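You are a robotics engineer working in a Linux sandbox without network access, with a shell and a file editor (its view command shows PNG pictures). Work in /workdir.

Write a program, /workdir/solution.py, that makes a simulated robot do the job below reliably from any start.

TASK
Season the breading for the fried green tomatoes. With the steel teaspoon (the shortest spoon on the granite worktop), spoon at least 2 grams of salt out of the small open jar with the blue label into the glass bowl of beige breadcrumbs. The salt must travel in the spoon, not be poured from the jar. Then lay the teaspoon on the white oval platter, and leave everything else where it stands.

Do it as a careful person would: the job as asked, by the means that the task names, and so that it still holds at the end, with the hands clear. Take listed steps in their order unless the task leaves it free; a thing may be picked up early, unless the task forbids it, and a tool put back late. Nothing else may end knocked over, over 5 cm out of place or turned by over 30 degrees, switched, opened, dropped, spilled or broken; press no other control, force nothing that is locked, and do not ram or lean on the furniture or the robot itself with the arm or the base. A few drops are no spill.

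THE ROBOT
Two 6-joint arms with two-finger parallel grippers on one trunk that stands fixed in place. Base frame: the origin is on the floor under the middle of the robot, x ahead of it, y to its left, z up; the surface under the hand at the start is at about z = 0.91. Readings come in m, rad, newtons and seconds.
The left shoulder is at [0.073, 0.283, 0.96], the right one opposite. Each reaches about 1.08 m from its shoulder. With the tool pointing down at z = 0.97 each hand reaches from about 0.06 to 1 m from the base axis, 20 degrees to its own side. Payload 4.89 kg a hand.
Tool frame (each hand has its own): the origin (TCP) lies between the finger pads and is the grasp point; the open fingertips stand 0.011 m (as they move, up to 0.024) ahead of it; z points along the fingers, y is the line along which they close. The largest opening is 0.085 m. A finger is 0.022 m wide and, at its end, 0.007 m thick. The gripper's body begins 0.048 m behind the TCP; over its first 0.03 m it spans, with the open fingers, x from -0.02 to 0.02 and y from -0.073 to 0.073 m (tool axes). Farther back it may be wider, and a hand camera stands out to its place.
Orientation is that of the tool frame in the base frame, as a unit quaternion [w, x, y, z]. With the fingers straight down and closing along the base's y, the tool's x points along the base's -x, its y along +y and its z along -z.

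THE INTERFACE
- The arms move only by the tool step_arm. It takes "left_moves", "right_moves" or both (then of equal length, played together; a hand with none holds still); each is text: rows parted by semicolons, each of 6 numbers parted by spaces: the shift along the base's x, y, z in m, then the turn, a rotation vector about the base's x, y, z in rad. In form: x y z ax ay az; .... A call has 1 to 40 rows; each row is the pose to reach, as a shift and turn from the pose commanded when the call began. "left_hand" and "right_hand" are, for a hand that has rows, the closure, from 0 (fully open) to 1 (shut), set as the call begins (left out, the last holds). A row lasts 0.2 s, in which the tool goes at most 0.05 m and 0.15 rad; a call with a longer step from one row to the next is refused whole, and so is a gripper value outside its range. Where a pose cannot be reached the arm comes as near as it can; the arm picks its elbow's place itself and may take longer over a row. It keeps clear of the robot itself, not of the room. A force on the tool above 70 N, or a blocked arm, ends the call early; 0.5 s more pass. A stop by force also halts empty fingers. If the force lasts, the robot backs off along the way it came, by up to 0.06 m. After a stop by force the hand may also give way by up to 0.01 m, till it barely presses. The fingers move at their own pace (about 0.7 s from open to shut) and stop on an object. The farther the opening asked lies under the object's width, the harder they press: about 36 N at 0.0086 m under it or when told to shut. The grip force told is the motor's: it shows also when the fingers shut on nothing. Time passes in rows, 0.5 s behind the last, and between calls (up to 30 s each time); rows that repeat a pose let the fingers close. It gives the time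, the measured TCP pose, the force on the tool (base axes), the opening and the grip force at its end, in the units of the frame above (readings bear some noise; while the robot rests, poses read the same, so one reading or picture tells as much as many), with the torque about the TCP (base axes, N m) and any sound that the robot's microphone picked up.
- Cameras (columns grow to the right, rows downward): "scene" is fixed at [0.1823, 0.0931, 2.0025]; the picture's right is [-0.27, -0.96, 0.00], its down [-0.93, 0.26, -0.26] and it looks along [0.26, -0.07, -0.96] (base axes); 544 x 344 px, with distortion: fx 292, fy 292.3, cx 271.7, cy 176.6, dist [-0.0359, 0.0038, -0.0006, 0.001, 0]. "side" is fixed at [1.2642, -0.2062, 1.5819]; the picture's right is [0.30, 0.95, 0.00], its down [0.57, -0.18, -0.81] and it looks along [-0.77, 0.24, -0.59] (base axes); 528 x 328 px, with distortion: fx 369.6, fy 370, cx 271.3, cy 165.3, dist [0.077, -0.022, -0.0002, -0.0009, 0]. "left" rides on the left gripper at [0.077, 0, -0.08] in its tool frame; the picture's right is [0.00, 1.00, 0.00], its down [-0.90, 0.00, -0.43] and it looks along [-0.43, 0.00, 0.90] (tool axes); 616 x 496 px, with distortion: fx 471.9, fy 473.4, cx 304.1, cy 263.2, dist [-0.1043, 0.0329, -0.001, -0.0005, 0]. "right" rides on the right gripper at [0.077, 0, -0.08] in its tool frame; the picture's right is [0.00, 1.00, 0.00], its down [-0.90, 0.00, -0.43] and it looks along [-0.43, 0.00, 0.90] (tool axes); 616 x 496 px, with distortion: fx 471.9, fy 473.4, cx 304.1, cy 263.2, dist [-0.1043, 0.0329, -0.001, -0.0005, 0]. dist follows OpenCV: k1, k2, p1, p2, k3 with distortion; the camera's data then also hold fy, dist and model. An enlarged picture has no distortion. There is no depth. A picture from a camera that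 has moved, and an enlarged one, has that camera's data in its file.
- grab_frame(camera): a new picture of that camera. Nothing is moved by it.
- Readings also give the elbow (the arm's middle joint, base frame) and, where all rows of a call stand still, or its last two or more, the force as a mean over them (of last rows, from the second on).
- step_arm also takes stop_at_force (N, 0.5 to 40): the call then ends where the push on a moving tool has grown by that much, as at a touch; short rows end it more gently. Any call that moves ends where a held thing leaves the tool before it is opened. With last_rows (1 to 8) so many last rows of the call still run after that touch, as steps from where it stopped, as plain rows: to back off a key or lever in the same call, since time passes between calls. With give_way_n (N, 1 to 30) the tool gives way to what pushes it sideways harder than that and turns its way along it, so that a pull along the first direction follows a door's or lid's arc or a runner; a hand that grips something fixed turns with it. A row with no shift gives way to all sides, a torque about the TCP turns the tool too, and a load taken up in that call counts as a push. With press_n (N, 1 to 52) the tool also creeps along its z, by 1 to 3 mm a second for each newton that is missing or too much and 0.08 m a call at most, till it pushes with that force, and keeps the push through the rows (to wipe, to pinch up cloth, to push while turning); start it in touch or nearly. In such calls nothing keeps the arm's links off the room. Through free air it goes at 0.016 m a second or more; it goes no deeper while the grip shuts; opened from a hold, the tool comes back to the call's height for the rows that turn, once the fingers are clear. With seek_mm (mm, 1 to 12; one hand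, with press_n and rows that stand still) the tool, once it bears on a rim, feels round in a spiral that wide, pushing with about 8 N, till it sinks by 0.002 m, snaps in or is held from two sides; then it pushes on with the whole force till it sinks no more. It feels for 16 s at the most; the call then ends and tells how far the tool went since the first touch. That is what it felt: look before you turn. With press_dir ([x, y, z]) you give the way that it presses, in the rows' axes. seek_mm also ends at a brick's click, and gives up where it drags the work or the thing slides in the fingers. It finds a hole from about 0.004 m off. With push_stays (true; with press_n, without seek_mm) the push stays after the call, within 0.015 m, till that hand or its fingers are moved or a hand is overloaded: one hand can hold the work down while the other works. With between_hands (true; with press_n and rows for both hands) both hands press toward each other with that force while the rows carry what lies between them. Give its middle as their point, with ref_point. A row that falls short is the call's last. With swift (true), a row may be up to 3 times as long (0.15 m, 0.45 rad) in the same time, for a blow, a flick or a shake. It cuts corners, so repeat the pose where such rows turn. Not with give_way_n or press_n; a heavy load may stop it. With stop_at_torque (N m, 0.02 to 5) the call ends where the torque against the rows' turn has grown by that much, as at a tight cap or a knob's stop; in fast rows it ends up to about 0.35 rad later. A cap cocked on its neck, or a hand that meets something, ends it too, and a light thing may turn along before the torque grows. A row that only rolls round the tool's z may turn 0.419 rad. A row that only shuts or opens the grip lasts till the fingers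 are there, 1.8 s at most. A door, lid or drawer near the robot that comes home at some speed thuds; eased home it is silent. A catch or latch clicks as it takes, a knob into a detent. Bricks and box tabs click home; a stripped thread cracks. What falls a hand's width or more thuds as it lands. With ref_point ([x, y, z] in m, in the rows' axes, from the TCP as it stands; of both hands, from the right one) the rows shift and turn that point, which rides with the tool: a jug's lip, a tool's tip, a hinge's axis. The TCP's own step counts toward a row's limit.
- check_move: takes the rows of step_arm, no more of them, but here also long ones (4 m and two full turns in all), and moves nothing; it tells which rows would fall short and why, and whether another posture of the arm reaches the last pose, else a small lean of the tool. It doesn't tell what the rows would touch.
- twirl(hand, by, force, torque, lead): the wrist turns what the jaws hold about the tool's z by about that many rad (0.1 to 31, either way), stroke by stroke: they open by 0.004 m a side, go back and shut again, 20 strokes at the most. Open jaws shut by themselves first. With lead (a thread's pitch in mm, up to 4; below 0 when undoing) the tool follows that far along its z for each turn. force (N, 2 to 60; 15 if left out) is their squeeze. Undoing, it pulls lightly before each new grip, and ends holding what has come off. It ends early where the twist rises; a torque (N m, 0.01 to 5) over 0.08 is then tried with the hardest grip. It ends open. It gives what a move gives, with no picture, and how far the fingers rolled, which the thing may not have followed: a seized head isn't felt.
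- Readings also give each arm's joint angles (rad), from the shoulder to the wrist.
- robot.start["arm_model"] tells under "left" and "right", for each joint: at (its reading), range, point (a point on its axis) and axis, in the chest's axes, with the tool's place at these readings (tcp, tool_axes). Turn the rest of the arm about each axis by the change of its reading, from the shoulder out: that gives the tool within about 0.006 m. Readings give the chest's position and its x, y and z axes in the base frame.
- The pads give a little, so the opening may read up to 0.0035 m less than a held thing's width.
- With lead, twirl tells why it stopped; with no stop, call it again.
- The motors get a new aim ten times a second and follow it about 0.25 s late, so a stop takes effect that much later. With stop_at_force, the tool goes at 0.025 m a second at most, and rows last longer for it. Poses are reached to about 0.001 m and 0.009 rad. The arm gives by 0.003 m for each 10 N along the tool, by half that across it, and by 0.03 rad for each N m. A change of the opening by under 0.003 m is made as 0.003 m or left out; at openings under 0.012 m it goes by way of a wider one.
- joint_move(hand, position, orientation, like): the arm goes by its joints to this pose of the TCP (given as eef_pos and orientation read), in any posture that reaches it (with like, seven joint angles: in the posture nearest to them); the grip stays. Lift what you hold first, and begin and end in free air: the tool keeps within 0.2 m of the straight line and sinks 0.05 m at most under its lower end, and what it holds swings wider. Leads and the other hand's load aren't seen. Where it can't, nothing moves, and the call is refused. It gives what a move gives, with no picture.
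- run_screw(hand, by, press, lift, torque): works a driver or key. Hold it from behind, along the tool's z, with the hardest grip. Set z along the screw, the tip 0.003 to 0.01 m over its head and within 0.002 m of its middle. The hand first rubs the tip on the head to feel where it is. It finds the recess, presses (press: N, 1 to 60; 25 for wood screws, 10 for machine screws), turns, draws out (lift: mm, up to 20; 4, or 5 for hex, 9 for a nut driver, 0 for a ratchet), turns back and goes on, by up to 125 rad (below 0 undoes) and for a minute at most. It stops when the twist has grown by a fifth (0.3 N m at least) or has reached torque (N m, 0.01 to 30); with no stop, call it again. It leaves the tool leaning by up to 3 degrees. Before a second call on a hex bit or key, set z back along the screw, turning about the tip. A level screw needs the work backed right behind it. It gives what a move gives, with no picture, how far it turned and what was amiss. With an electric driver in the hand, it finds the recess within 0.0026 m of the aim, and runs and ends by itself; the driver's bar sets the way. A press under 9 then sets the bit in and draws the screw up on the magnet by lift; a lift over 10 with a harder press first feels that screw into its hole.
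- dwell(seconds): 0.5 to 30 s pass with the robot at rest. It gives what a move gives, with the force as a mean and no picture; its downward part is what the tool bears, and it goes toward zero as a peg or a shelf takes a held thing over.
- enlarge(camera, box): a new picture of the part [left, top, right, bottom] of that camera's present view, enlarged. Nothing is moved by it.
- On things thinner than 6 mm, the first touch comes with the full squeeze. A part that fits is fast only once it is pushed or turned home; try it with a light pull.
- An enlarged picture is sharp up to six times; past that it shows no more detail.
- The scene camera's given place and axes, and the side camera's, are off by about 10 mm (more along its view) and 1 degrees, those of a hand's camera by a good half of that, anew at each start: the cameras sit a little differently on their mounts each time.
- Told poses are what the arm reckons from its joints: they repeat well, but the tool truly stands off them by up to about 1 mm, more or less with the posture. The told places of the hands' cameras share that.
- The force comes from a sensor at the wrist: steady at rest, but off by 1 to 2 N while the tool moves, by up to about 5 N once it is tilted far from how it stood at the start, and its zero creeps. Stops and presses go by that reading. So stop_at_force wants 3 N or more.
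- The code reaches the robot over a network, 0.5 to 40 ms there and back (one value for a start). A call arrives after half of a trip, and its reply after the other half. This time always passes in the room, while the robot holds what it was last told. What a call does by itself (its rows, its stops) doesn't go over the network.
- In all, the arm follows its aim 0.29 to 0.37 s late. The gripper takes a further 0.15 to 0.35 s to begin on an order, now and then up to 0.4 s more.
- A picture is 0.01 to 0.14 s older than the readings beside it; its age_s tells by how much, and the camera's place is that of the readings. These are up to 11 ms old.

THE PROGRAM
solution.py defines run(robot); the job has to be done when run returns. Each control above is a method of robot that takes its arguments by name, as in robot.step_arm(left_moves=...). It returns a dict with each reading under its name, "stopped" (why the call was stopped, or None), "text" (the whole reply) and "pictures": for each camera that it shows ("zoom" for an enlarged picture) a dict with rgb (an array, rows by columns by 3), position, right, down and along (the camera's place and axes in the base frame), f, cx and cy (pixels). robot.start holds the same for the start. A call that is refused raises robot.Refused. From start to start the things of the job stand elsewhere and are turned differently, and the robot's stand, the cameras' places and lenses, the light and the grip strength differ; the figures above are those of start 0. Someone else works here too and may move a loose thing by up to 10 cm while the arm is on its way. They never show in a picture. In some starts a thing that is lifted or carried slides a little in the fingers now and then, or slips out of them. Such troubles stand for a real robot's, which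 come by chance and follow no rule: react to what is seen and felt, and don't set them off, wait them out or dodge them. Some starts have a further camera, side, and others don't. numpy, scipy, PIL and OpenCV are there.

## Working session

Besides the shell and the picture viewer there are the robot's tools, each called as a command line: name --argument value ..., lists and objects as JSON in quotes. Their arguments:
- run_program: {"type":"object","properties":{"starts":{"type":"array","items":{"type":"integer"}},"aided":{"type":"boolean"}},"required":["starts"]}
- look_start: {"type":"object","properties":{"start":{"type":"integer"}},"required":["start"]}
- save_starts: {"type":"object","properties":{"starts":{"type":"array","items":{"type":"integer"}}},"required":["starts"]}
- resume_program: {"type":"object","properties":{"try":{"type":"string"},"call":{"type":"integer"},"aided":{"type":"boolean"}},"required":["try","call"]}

Start 0 reads:
t: 0.0
left_eef_pos: [0.4579, 0.3237, 1.23]
left_orientation: [0.001, 0.0, 1.0, 0.0]
left_force: [0.0, 0.0, 0.0]
left_torque: [0.0, 0.0, 0.0]
left_gripper_width: 0.0851
left_grip_force: 0.1
left_joint angles: [-0.096, -0.222, 0.0, 1.541, 1.321, 1.571, -0.096]
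left_elbow: [-0.0321, 0.4041, 1.375]
right_eef_pos: [0.3823, -0.0701, 1.2164]
right_orientation: [0.001, 0.002, 1.0, 0.003]
right_force: [0.0, 0.0, 0.0]
right_torque: [0.0, 0.0, 0.0]
right_gripper_width: 0.0851
right_grip_force: 0.1
right_joint angles: [0.539, -0.07, 0.0, 1.45, 1.384, 1.567, 0.543]
right_elbow: [0.031, -0.429, 1.3839]
chest position: [0.0001, -0.0, 0.9598]
chest axes: [[1.0, -0.0002, 0.0], [0.0002, 1.0, 0.0], [0.0, 0.0, 1.0]]
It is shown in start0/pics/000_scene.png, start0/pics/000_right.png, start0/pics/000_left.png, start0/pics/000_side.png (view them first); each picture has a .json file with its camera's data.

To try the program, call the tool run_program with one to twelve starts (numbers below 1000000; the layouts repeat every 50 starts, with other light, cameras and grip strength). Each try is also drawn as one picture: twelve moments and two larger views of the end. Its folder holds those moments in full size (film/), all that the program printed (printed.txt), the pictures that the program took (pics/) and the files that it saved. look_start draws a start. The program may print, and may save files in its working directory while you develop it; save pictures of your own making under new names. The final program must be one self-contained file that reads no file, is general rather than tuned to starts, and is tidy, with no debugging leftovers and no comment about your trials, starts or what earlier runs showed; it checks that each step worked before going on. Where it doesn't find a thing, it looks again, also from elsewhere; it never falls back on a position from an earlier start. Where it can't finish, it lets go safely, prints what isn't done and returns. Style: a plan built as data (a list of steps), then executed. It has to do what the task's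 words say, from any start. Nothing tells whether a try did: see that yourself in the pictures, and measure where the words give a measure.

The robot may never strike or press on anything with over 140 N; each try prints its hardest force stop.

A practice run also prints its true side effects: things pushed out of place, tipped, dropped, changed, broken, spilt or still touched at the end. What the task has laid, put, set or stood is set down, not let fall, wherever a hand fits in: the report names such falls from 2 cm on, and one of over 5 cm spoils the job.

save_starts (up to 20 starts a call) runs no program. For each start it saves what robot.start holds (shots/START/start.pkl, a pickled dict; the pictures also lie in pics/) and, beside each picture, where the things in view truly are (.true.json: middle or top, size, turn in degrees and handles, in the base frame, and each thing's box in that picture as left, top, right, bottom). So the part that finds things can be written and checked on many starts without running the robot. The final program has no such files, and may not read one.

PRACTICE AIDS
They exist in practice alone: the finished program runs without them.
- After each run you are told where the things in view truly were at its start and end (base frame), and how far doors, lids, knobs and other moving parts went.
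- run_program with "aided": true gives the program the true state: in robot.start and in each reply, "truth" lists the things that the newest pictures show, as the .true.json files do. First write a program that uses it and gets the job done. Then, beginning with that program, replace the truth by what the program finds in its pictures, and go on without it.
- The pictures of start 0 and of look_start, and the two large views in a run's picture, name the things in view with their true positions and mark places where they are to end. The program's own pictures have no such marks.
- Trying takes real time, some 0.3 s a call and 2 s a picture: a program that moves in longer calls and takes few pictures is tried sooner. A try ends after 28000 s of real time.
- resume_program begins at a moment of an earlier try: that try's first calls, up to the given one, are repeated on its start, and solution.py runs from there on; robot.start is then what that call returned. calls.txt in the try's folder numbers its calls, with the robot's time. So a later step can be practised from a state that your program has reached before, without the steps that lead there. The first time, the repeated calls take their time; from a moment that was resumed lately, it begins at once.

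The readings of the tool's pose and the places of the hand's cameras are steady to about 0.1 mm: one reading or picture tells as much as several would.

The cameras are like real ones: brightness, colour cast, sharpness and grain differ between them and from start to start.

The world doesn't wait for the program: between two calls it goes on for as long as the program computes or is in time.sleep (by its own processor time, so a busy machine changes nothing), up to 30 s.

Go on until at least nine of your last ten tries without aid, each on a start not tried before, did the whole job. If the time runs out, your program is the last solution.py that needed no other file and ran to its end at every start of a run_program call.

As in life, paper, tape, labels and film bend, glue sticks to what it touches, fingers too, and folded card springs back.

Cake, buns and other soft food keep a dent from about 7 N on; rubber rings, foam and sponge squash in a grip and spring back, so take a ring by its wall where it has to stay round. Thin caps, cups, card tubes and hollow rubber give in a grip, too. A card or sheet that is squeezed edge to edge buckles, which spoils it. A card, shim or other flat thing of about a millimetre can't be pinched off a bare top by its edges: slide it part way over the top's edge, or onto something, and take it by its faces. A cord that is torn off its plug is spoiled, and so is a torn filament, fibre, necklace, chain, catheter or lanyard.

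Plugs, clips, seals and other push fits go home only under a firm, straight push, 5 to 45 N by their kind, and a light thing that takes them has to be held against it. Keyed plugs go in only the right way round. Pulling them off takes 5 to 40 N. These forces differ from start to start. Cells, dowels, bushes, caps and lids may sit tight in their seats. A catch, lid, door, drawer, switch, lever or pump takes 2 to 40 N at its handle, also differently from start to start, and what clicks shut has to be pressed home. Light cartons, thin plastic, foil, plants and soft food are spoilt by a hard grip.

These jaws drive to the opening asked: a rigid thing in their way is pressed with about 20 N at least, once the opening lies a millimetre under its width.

```bash
cd /workdir; ls -laR . | head -50; cat start0/pics/*.json; nproc; python3 -V
```

```text
.:
total 16
drwxr-xr-x  4 agent agent 4096 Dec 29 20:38 .
drwxr-xr-x 22 root  root  4096 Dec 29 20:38 ..
drwxr-xr-x  2 agent agent 4096 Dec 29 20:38 pics
drwxr-xr-x  3 agent agent 4096 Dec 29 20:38 start0

./pics:
total 8
drwxr-xr-x 2 agent agent 4096 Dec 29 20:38 .
drwxr-xr-x 4 agent agent 4096 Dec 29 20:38 ..

./start0:
total 12
drwxr-xr-x 3 agent agent 4096 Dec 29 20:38 .
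drwxr-xr-x 4 agent agent 4096 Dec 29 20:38 ..
drwxr-xr-x 2 agent agent 4096 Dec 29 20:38 pics

./start0/pics:
total 1516
drwxr-xr-x 2 agent agent   4096 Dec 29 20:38 .
drwxr-xr-x 3 agent agent   4096 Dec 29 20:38 ..
-rw-r--r-- 1 agent agent    275 Jan  1  1970 000_left.json
-rw-r--r-- 1 agent agent 451877 Jan  1  1970 000_left.png
-rw-r--r-- 1 agent agent    274 Jan  1  1970 000_right.json
-rw-r--r-- 1 agent agent 447119 Jan  1  1970 000_right.png
-rw-r--r-- 1 agent agent    277 Jan  1  1970 000_scene.json
-rw-r--r-- 1 agent agent 327838 Jan  1  1970 000_scene.png
-rw-r--r-- 1 agent agent    276 Jan  1  1970 000_side.json
-rw-r--r-- 1 agent agent 289289 Jan  1  1970 000_side.png
{"position": [0.3807, 0.3235, 1.3101], "right": [0.0008, 1.0, 0.0003], "down": [0.9028, -0.0008, 0.4301], "along": [0.4301, -0.0001, -0.9028], "f": 471.9, "cx": 304.1, "cy": 263.2, "fy": 473.4, "dist": [-0.1043, 0.0329, -0.001, -0.0005, 0], "model": "radial", "age_s": 0.128}{"position": [0.3067, -0.0704, 1.2959], "right": [0.0037, 1.0, 0.0046], "down": [0.9026, -0.0052, 0.4305], "along": [0.4305, 0.0025, -0.9026], "f": 471.9, "cx": 304.1, "cy": 263.2, "fy": 473.4, "dist": [-0.1043, 0.0329, -0.001, -0.0005, 0], "model": "radial", "age_s": 0.11}{"position": [0.1823, 0.0931, 2.0025], "right": [-0.2677, -0.9635, 0.0], "down": [-0.9291, 0.2581, -0.2649], "along": [0.2553, -0.0709, -0.9643], "f": 292.0, "cx": 271.7, "cy": 176.6, "fy": 292.3, "dist": [-0.0359, 0.0038, -0.0006, 0.001, 0], "model": "radial", "age_s": 0.133}{"position": [1.2642, -0.2062, 1.5819], "right": [0.3004, 0.9538, 0.0], "down": [0.5655, -0.1781, -0.8053], "along": [-0.7681, 0.2419, -0.5929], "f": 369.6, "cx": 271.3, "cy": 165.3, "fy": 370.0, "dist": [0.077, -0.022, -0.0002, -0.0009, 0], "model": "radial", "age_s": 0.113}2
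Python 3.13.15
```

View /workdir/start0/pics/000_scene.png

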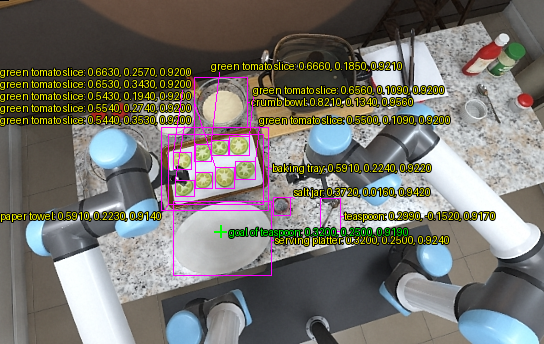

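View /workdir/start0/pics/000_right.png

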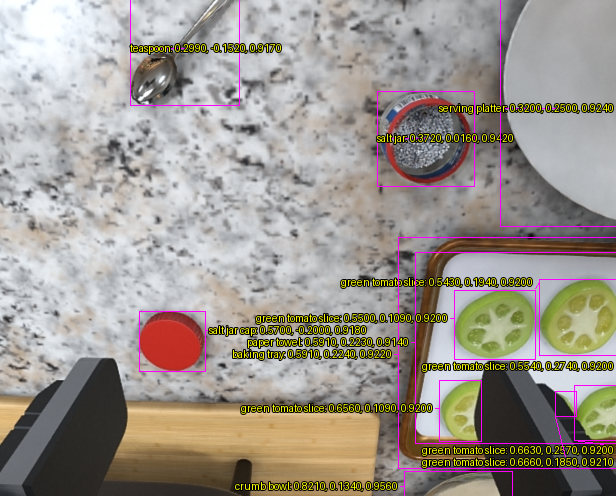

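View /workdir/start0/pics/000_left.png

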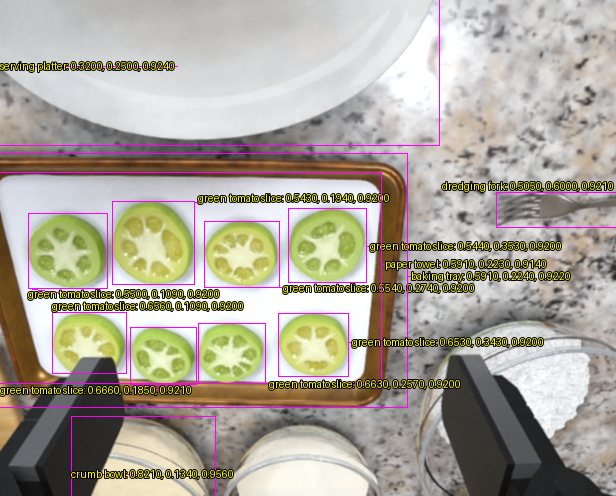

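View /workdir/start0/pics/000_side.png

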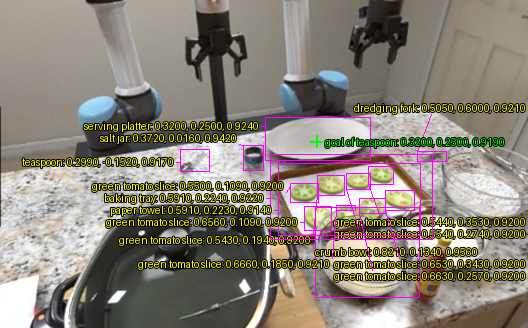

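save_starts --starts '[0,1,2,3,4,5,6,7,8,9,10,11,12,13,14,15,16,17,18,19]'

```text
shots/0: start.pkl, pics/000_scene.true.json, pics/000_right.true.json, pics/000_left.true.json, pics/000_side.true.json
shots/1: start.pkl, pics/000_scene.true.json, pics/000_right.true.json, pics/000_left.true.json, pics/000_side.true.json
shots/2: start.pkl, pics/000_scene.true.json, pics/000_right.true.json, pics/000_left.true.json, pics/000_side.true.json
shots/3: start.pkl, pics/000_scene.true.json, pics/000_right.true.json, pics/000_left.true.json, pics/000_side.true.json
shots/4: start.pkl, pics/000_scene.true.json, pics/000_right.true.json, pics/000_left.true.json, pics/000_side.true.json
shots/5: start.pkl, pics/000_scene.true.json, pics/000_right.true.json, pics/000_left.true.json, pics/000_side.true.json
shots/6: start.pkl, pics/000_scene.true.json, pics/000_right.true.json, pics/000_left.true.json, pics/000_side.true.json
shots/7: start.pkl, pics/000_scene.true.json, pics/000_right.true.json, pics/000_left.true.json, pics/000_side.true.json
shots/8: start.pkl, pics/000_scene.true.json, pics/000_right.true.json, pics/000_left.true.json, pics/000_side.true.json
shots/9: start.pkl, pics/000_scene.true.json, pics/000_right.true.json, pics/000_left.true.json, pics/000_side.true.json
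shots/10: start.pkl, pics/000_scene.true.json, pics/000_right.true.json, pics/000_left.true.json, pics/000_side.true.json
shots/11: start.pkl, pics/000_scene.true.json, pics/000_right.true.json, pics/000_left.true.json, pics/000_side.true.json
shots/12: start.pkl, pics/000_scene.true.json, pics/000_right.true.json, pics/000_left.true.json, pics/000_side.true.json
shots/13: start.pkl, pics/000_scene.true.json, pics/000_right.true.json, pics/000_left.true.json, pics/000_side.true.json
shots/14: start.pkl, pics/000_scene.true.json, pics/000_right.true.json, pics/000_left.true.json, pics/000_side.true.json
shots/15: start.pkl, pics/000_scene.true.json, pics/000_right.true.json, pics/000_left.true.json, pics/000_side.true.json
shots/16: start.pkl, pics/000_scene.true.json, pics/000_right.true.json, pics/000_left.true.json, pics/000_side.true.json
shots/17: start.pkl, pics/000_scene.true.json, pics/000_right.true.json, pics/000_left.true.json, pics/000_side.true.json
shots/18: start.pkl, pics/000_scene.true.json, pics/000_right.true.json, pics/000_left.true.json, pics/000_side.true.json
shots/19: start.pkl, pics/000_scene.true.json, pics/000_right.true.json, pics/000_left.true.json, pics/000_side.true.json
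```

```bash
cd /workdir; ls -la shots/0 shots/0/pics; cat shots/0/pics/000_scene.true.json; echo; cat shots/0/pics/000_right.true.json; python3 -c "
import pickle
d=pickle.load(open('shots/0/start.pkl','rb'))
for k,v in d.items():
    if k=='pictures':
        for c,p in v.items(): print(c,{a:(b if a!='rgb' else b.shape) for a,b in p.items()})
    else: print(k,repr(v))
"
```

```text
shots/0:
total 2864
drwxr-xr-x  3 agent agent    4096 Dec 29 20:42 .
drwxr-xr-x 22 agent agent    4096 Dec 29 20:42 ..
drwxr-xr-x  2 agent agent    4096 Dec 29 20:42 pics
-rw-r--r--  1 agent agent 2919660 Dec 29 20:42 start.pkl

shots/0/pics:
total 1456
drwxr-xr-x 2 agent agent   4096 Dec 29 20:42 .
drwxr-xr-x 3 agent agent   4096 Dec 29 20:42 ..
-rw-r--r-- 1 agent agent    275 Jan  1  1970 000_left.json
-rw-r--r-- 1 agent agent 434682 Jan  1  1970 000_left.png
-rw-r--r-- 1 agent agent   2961 Jan  1  1970 000_left.true.json
-rw-r--r-- 1 agent agent    274 Jan  1  1970 000_right.json
-rw-r--r-- 1 agent agent 426175 Jan  1  1970 000_right.png
-rw-r--r-- 1 agent agent   2964 Jan  1  1970 000_right.true.json
-rw-r--r-- 1 agent agent    277 Jan  1  1970 000_scene.json
-rw-r--r-- 1 agent agent 312468 Jan  1  1970 000_scene.png
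-rw-r--r-- 1 agent agent   2994 Jan  1  1970 000_scene.true.json
-rw-r--r-- 1 agent agent    276 Jan  1  1970 000_side.json
-rw-r--r-- 1 agent agent 264264 Jan  1  1970 000_side.png
-rw-r--r-- 1 agent agent   3024 Jan  1  1970 000_side.true.json
{"time_s": 0.0, "things": [{"name": "teaspoon", "centre": [0.299, -0.152, 0.917], "size": [0.14, 0.029, 0.014], "yaw": -45.0, "tilt": 0, "foot_top_z": [0.91, 0.924], "handles": [[0.285, -0.138, 0.917]], "box": [320, 198, 340, 231]}, {"name": "salt jar", "centre": [0.372, 0.016, 0.942], "size": [0.06, 0.06, 0.064], "yaw": 170.0, "tilt": 0, "foot_top_z": [0.91, 0.974], "box": [273, 197, 290, 215]}, {"name": "crumb bowl", "centre": [0.821, 0.134, 0.956], "size": [0.204, 0.201, 0.092], "yaw": -90.0, "tilt": 0, "foot_top_z": [0.91, 1.002], "box": [194, 77, 247, 127]}, {"name": "serving platter", "centre": [0.32, 0.25, 0.924], "size": [0.36, 0.246, 0.028], "yaw": -90.0, "tilt": 0, "foot_top_z": [0.91, 0.938], "box": [173, 201, 271, 275]}, {"name": "green tomato slice", "centre": [0.544, 0.353, 0.92], "size": [0.069, 0.071, 0.011], "yaw": -121.0, "tilt": 0, "foot_top_z": [0.915, 0.926], "box": [175, 180, 194, 196]}, {"name": "green tomato slice", "centre": [0.554, 0.274, 0.92], "size": [0.064, 0.068, 0.01], "yaw": -168.0, "tilt": 0, "foot_top_z": [0.915, 0.925], "box": [195, 172, 212, 188]}, {"name": "green tomato slice", "centre": [0.543, 0.194, 0.92], "size": [0.079, 0.077, 0.011], "yaw": 145.0, "tilt": 0, "foot_top_z": [0.915, 0.926], "box": [215, 167, 234, 188]}, {"name": "baking tray", "centre": [0.591, 0.224, 0.922], "size": [0.392, 0.265, 0.025], "yaw": -92.0, "tilt": 0, "foot_top_z": [0.91, 0.935], "box": [161, 127, 268, 210]}, {"name": "paper towel", "centre": [0.591, 0.223, 0.914], "corners": [[0.708, 0.396, 0.914], [0.484, 0.402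, 0.915], [0.474, 0.05, 0.914], [0.698, 0.044, 0.914]], "top_z": 0.915, "own_corners": [[0.484, 0.402, 0.915], [0.474, 0.05, 0.914], [0.698, 0.044, 0.914], [0.708, 0.396, 0.914]], "lies_open": 1.0, "box": [168, 134, 263, 204]}, {"name": "green tomato slice", "centre": [0.653, 0.343, 0.92], "size": [0.073, 0.071, 0.01], "yaw": 51.0, "tilt": 0, "foot_top_z": [0.915, 0.925], "box": [173, 152, 191, 169]}, {"name": "salt jar cap", "centre": [0.57, -0.2, 0.918], "size": [0.06, 0.06, 0.016], "yaw": -90.0, "tilt": 0, "foot_top_z": [0.91, 0.926]}, {"name": "green tomato slice", "centre": [0.663, 0.257, 0.92], "size": [0.068, 0.068, 0.011], "yaw": 4.0, "tilt": 0, "foot_top_z": [0.915, 0.926], "box": [194, 144, 211, 161]}, {"name": "green tomato slice", "centre": [0.55, 0.109, 0.92], "size": [0.076, 0.072, 0.01], "yaw": 98.0, "tilt": 0, "foot_top_z": [0.915, 0.925], "box": [235, 161, 255, 179]}, {"name": "green tomato slice", "centre": [0.666, 0.185, 0.921], "size": [0.062, 0.066, 0.013], "yaw": -43.0, "tilt": 0, "foot_top_z": [0.915, 0.928], "box": [211, 140, 228, 155]}, {"name": "dredging fork", "centre": [0.505, 0.6, 0.921], "size": [0.195, 0.025, 0.022], "yaw": -86.0, "tilt": 0, "foot_top_z": [0.91, 0.932], "handles": [[0.503, 0.627, 0.917]]}, {"name": "green tomato slice", "centre": [0.656, 0.109, 0.92], "size": [0.076, 0.078, 0.011], "yaw": -90.0, "tilt": 0, "foot_top_z": [0.915, 0.926], "box": [229, 136, 249, 155]}]}
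{"time_s": 0.0, "things": [{"name": "teaspoon", "centre": [0.299, -0.152, 0.917], "size": [0.14, 0.029, 0.014], "yaw": -45.0, "tilt": 0, "foot_top_z": [0.91, 0.924], "handles": [[0.285, -0.138, 0.917]], "box": [130, -11, 239, 105]}, {"name": "salt jar", "centre": [0.372, 0.016, 0.942], "size": [0.06, 0.06, 0.064], "yaw": 170.0, "tilt": 0, "foot_top_z": [0.91, 0.974], "box": [377, 91, 474, 186]}, {"name": "crumb bowl", "centre": [0.821, 0.134, 0.956], "size": [0.204, 0.201, 0.092], "yaw": -90.0, "tilt": 0, "foot_top_z": [0.91, 1.002], "box": [404, 471, 512, 535]}, {"name": "serving platter", "centre": [0.32, 0.25, 0.924], "size": [0.36, 0.246, 0.028], "yaw": -90.0, "tilt": 0, "foot_top_z": [0.91, 0.938], "box": [500, -7, 635, 226]}, {"name": "green tomato slice", "centre": [0.544, 0.353, 0.92], "size": [0.069, 0.071, 0.011], "yaw": -121.0, "tilt": 0, "foot_top_z": [0.915, 0.926]}, {"name": "green tomato slice", "centre": [0.554, 0.274, 0.92], "size": [0.064, 0.068, 0.01], "yaw": -168.0, "tilt": 0, "foot_top_z": [0.915, 0.925], "box": [620, 310, 635, 350]}, {"name": "green tomato slice", "centre": [0.543, 0.194, 0.92], "size": [0.079, 0.077, 0.011], "yaw": 145.0, "tilt": 0, "foot_top_z": [0.915, 0.926], "box": [539, 279, 621, 355]}, {"name": "baking tray", "centre": [0.591, 0.224, 0.922], "size": [0.392, 0.265, 0.025], "yaw": -92.0, "tilt": 0, "foot_top_z": [0.91, 0.935], "box": [398, 237, 635, 468]}, {"name": "paper towel", "centre": [0.591, 0.223, 0.914], "corners": [[0.708, 0.396, 0.914], [0.484, 0.402, 0.915], [0.474, 0.05, 0.914], [0.698, 0.044, 0.914]], "top_z": 0.915, "own_corners": [[0.484, 0.402, 0.915], [0.474, 0.05, 0.914], [0.698, 0.044, 0.914], [0.708, 0.396, 0.914]], "lies_open": 1.0, "box": [415, 252, 635, 443]}, {"name": "green tomato slice", "centre": [0.653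, 0.343, 0.92], "size": [0.073, 0.071, 0.01], "yaw": 51.0, "tilt": 0, "foot_top_z": [0.915, 0.925]}, {"name": "salt jar cap", "centre": [0.57, -0.2, 0.918], "size": [0.06, 0.06, 0.016], "yaw": -90.0, "tilt": 0, "foot_top_z": [0.91, 0.926], "box": [139, 311, 205, 371]}, {"name": "green tomato slice", "centre": [0.663, 0.257, 0.92], "size": [0.068, 0.068, 0.011], "yaw": 4.0, "tilt": 0, "foot_top_z": [0.915, 0.926], "box": [574, 385, 633, 440]}, {"name": "green tomato slice", "centre": [0.55, 0.109, 0.92], "size": [0.076, 0.072, 0.01], "yaw": 98.0, "tilt": 0, "foot_top_z": [0.915, 0.925], "box": [454, 290, 535, 359]}, {"name": "green tomato slice", "centre": [0.666, 0.185, 0.921], "size": [0.062, 0.066, 0.013], "yaw": -43.0, "tilt": 0, "foot_top_z": [0.915, 0.928], "box": [555, 391, 576, 416]}, {"name": "dredging fork", "centre": [0.505, 0.6, 0.921], "size": [0.195, 0.025, 0.022], "yaw": -86.0, "tilt": 0, "foot_top_z": [0.91, 0.932], "handles": [[0.503, 0.627, 0.917]]}, {"name": "green tomato slice", "centre": [0.656, 0.109, 0.92], "size": [0.076, 0.078, 0.011], "yaw": -90.0, "tilt": 0, "foot_top_z": [0.915, 0.926], "box": [439, 380, 481, 441]}]}stopped None
text 't: 0.0\nleft_eef_pos: [0.4579, 0.3237, 1.23]\nleft_orientation: [0.001, 0.0, 1.0, 0.0]\nleft_force: [0.0, 0.0, 0.0]\nleft_torque: [0.0, 0.0, 0.0]\nleft_gripper_width: 0.0851\nleft_grip_force: 0.1\nleft_joint angles: [-0.096, -0.222, 0.0, 1.541, 1.321, 1.571, -0.096]\nleft_elbow: [-0.0321, 0.4041, 1.375]\nright_eef_pos: [0.3823, -0.0701, 1.2164]\nright_orientation: [0.001, 0.002, 1.0, 0.003]\nright_force: [0.0, 0.0, 0.0]\nright_torque: [0.0, 0.0, 0.0]\nright_gripper_width: 0.0851\nright_grip_force: 0.1\nright_joint angles: [0.539, -0.07, 0.0, 1.45, 1.384, 1.567, 0.543]\nright_elbow: [0.031, -0.429, 1.3839]\nchest position: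 [0.0001, -0.0, 0.9598]\nchest axes: [[1.0, -0.0002, 0.0], [0.0002, 1.0, 0.0], [0.0, 0.0, 1.0]]'
t 0.0
left_eef_pos [0.4579, 0.3237, 1.23]
left_orientation [0.001, 0.0, 1.0, 0.0]
left_force [0.0, 0.0, 0.0]
left_torque [0.0, 0.0, 0.0]
left_gripper_width 0.0851
left_grip_force 0.1
left_joint angles [-0.096, -0.222, 0.0, 1.541, 1.321, 1.571, -0.096]
left_elbow [-0.0321, 0.4041, 1.375]
right_eef_pos [0.3823, -0.0701, 1.2164]
right_orientation [0.001, 0.002, 1.0, 0.003]
right_force [0.0, 0.0, 0.0]
right_torque [0.0, 0.0, 0.0]
right_gripper_width 0.0851
right_grip_force 0.1
right_joint angles [0.539, -0.07, 0.0, 1.45, 1.384, 1.567, 0.543]
right_elbow [0.031, -0.429, 1.3839]
chest position [0.0001, -0.0, 0.9598]
chest axes [[1.0, -0.0002, 0.0], [0.0002, 1.0, 0.0], [0.0, 0.0, 1.0]]
scene {'position': array([0.1823, 0.0931, 2.0025]), 'right': array([-0.2677, -0.9635,  0.    ]), 'down': array([-0.9291,  0.2581, -0.2649]), 'along': array([ 0.2553, -0.0709, -0.9643]), 'f': 292.0, 'cx': 271.7, 'cy': 176.6, 'fy': 292.3, 'dist': array([-0.0359,  0.0038, -0.0006,  0.001 ,  0.    ]), 'model': 'radial', 'age_s': 0.133, 'rgb': (344, 544, 3)}
right {'position': array([ 0.3067, -0.0704,  1.2959]), 'right': array([0.0037, 1.    , 0.0046]), 'down': array([ 0.9026, -0.0052,  0.4305]), 'along': array([ 0.4305,  0.0025, -0.9026]), 'f': 471.9, 'cx': 304.1, 'cy': 263.2, 'fy': 473.4, 'dist': array([-0.1043,  0.0329, -0.001 , -0.0005,  0.    ]), 'model': 'radial', 'age_s': 0.11, 'rgb': (496, 616, 3)}
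left {'position': array([0.3807, 0.3235, 1.3101]), 'right': array([8.e-04, 1.e+00, 3.e-04]), 'down': array([ 9.028e-01, -8.000e-04,  4.301e-01]), 'along': array([ 4.301e-01, -1.000e-04, -9.028e-01]), 'f': 471.9, 'cx': 304.1, 'cy': 263.2, 'fy': 473.4, 'dist': array([-0.1043,  0.0329, -0.001 , -0.0005,  0.    ]), 'model': 'radial', 'age_s': 0.128, 'rgb': (496, 616, 3)}
side {'position': array([ 1.2642, -0.2062,  1.5819]), 'right': array([0.3004, 0.9538, 0.    ]), 'down': array([ 0.5655, -0.1781, -0.8053]), 'along': array([-0.7681,  0.2419, -0.5929]), 'f': 369.6, 'cx': 271.3, 'cy': 165.3, 'fy': 370.0, 'dist': array([ 0.077 , -0.022 , -0.0002, -0.0009,  0.    ]), 'model': 'radial', 'age_s': 0.113, 'rgb': (328, 528, 3)}
arm_model {'left': {'at': [-0.09617, -0.22148, 0.0, 1.54113, 1.32052, 1.57062, -0.09617], 'range': [[-2.96706, 2.96706], [-1.65806, 1.95477], [0.0, 0.0], [0.03491, 2.86234], [-1.15192, 4.76475], [-2.96706, 2.96706], [-3.05433, 3.05433]], 'point': [[0.06, 0.42, 0.0], [0.0733, 0.2826, 0.0], [0.0733, 0.2826, 0.0], [-0.0323, 0.4041, 0.4146], [0.3457, 0.4405, 0.5121], [0.3578, 0.3141, 0.5121], [0.4575, 0.3237, 0.4122]], 'axis': [[0.0, 0.0, -1.0], [-0.0961, 0.9954, 0.0], [0.0, 0.0, 0.0], [-0.0961, 0.9954, 0.0], [0.0961, -0.9954, 0.0], [0.9954, 0.0961, 0.0011], [-0.0011, 0.0001, 1.0]], 'slides': [False, False, False, False, False, False, False], 'tcp': [0.4576, 0.3237, 0.2701], 'tool_axes': [[-1.0, 0.0, -0.0011], [0.0, 1.0, -0.0001], [0.0011, -0.0001, -1.0]]}, 'right': {'at': [0.53948, -0.06912, 0.0, 1.44967, 1.3844, 1.56783, 0.5428], 'range': [[-2.96706, 2.96706], [-1.65806, 1.95477], [0.0, 0.0], [0.03491, 2.86234], [-1.15192, 4.76475], [-2.96706, 2.96706], [-3.05433, 3.05433]], 'point': [[0.06, -0.42, 0.0], [-0.0109, -0.3016, 0.0], [-0.0109, -0.3016, 0.0], [0.0312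, -0.4291, 0.424], [0.3615, -0.2313, 0.4981], [0.2962, -0.1224, 0.4981], [0.3822, -0.0705, 0.3985]], 'axis': [[0.0, 0.0, 1.0], [-0.5137, 0.8579, 0.0], [0.0, 0.0, 0.0], [-0.5137, 0.8579, 0.0], [0.5137, -0.8579, 0.0], [-0.8579, -0.5137, -0.0038], [0.0018, 0.0045, -1.0]], 'slides': [False, False, False, False, False, False, False], 'tcp': [0.3825, -0.0699, 0.2564], 'tool_axes': [[-1.0, 0.0033, -0.0018], [0.0033, 1.0, 0.0045], [0.0018, 0.0045, -1.0]]}}
```

save_starts --starts '[20,21,22,23,24,25,26,27,28,29]'

```text
shots/20: start.pkl, pics/000_scene.true.json, pics/000_right.true.json, pics/000_left.true.json, pics/000_side.true.json
shots/21: start.pkl, pics/000_scene.true.json, pics/000_right.true.json, pics/000_left.true.json, pics/000_side.true.json
shots/22: start.pkl, pics/000_scene.true.json, pics/000_right.true.json, pics/000_left.true.json, pics/000_side.true.json
shots/23: start.pkl, pics/000_scene.true.json, pics/000_right.true.json, pics/000_left.true.json, pics/000_side.true.json
shots/24: start.pkl, pics/000_scene.true.json, pics/000_right.true.json, pics/000_left.true.json, pics/000_side.true.json
shots/25: start.pkl, pics/000_scene.true.json, pics/000_right.true.json, pics/000_left.true.json, pics/000_side.true.json
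shots/26: start.pkl, pics/000_scene.true.json, pics/000_right.true.json, pics/000_left.true.json, pics/000_side.true.json
shots/27: start.pkl, pics/000_scene.true.json, pics/000_right.true.json, pics/000_left.true.json, pics/000_side.true.json
shots/28: start.pkl, pics/000_scene.true.json, pics/000_right.true.json, pics/000_left.true.json, pics/000_side.true.json
shots/29: start.pkl, pics/000_scene.true.json, pics/000_right.true.json, pics/000_left.true.json, pics/000_side.true.json
```

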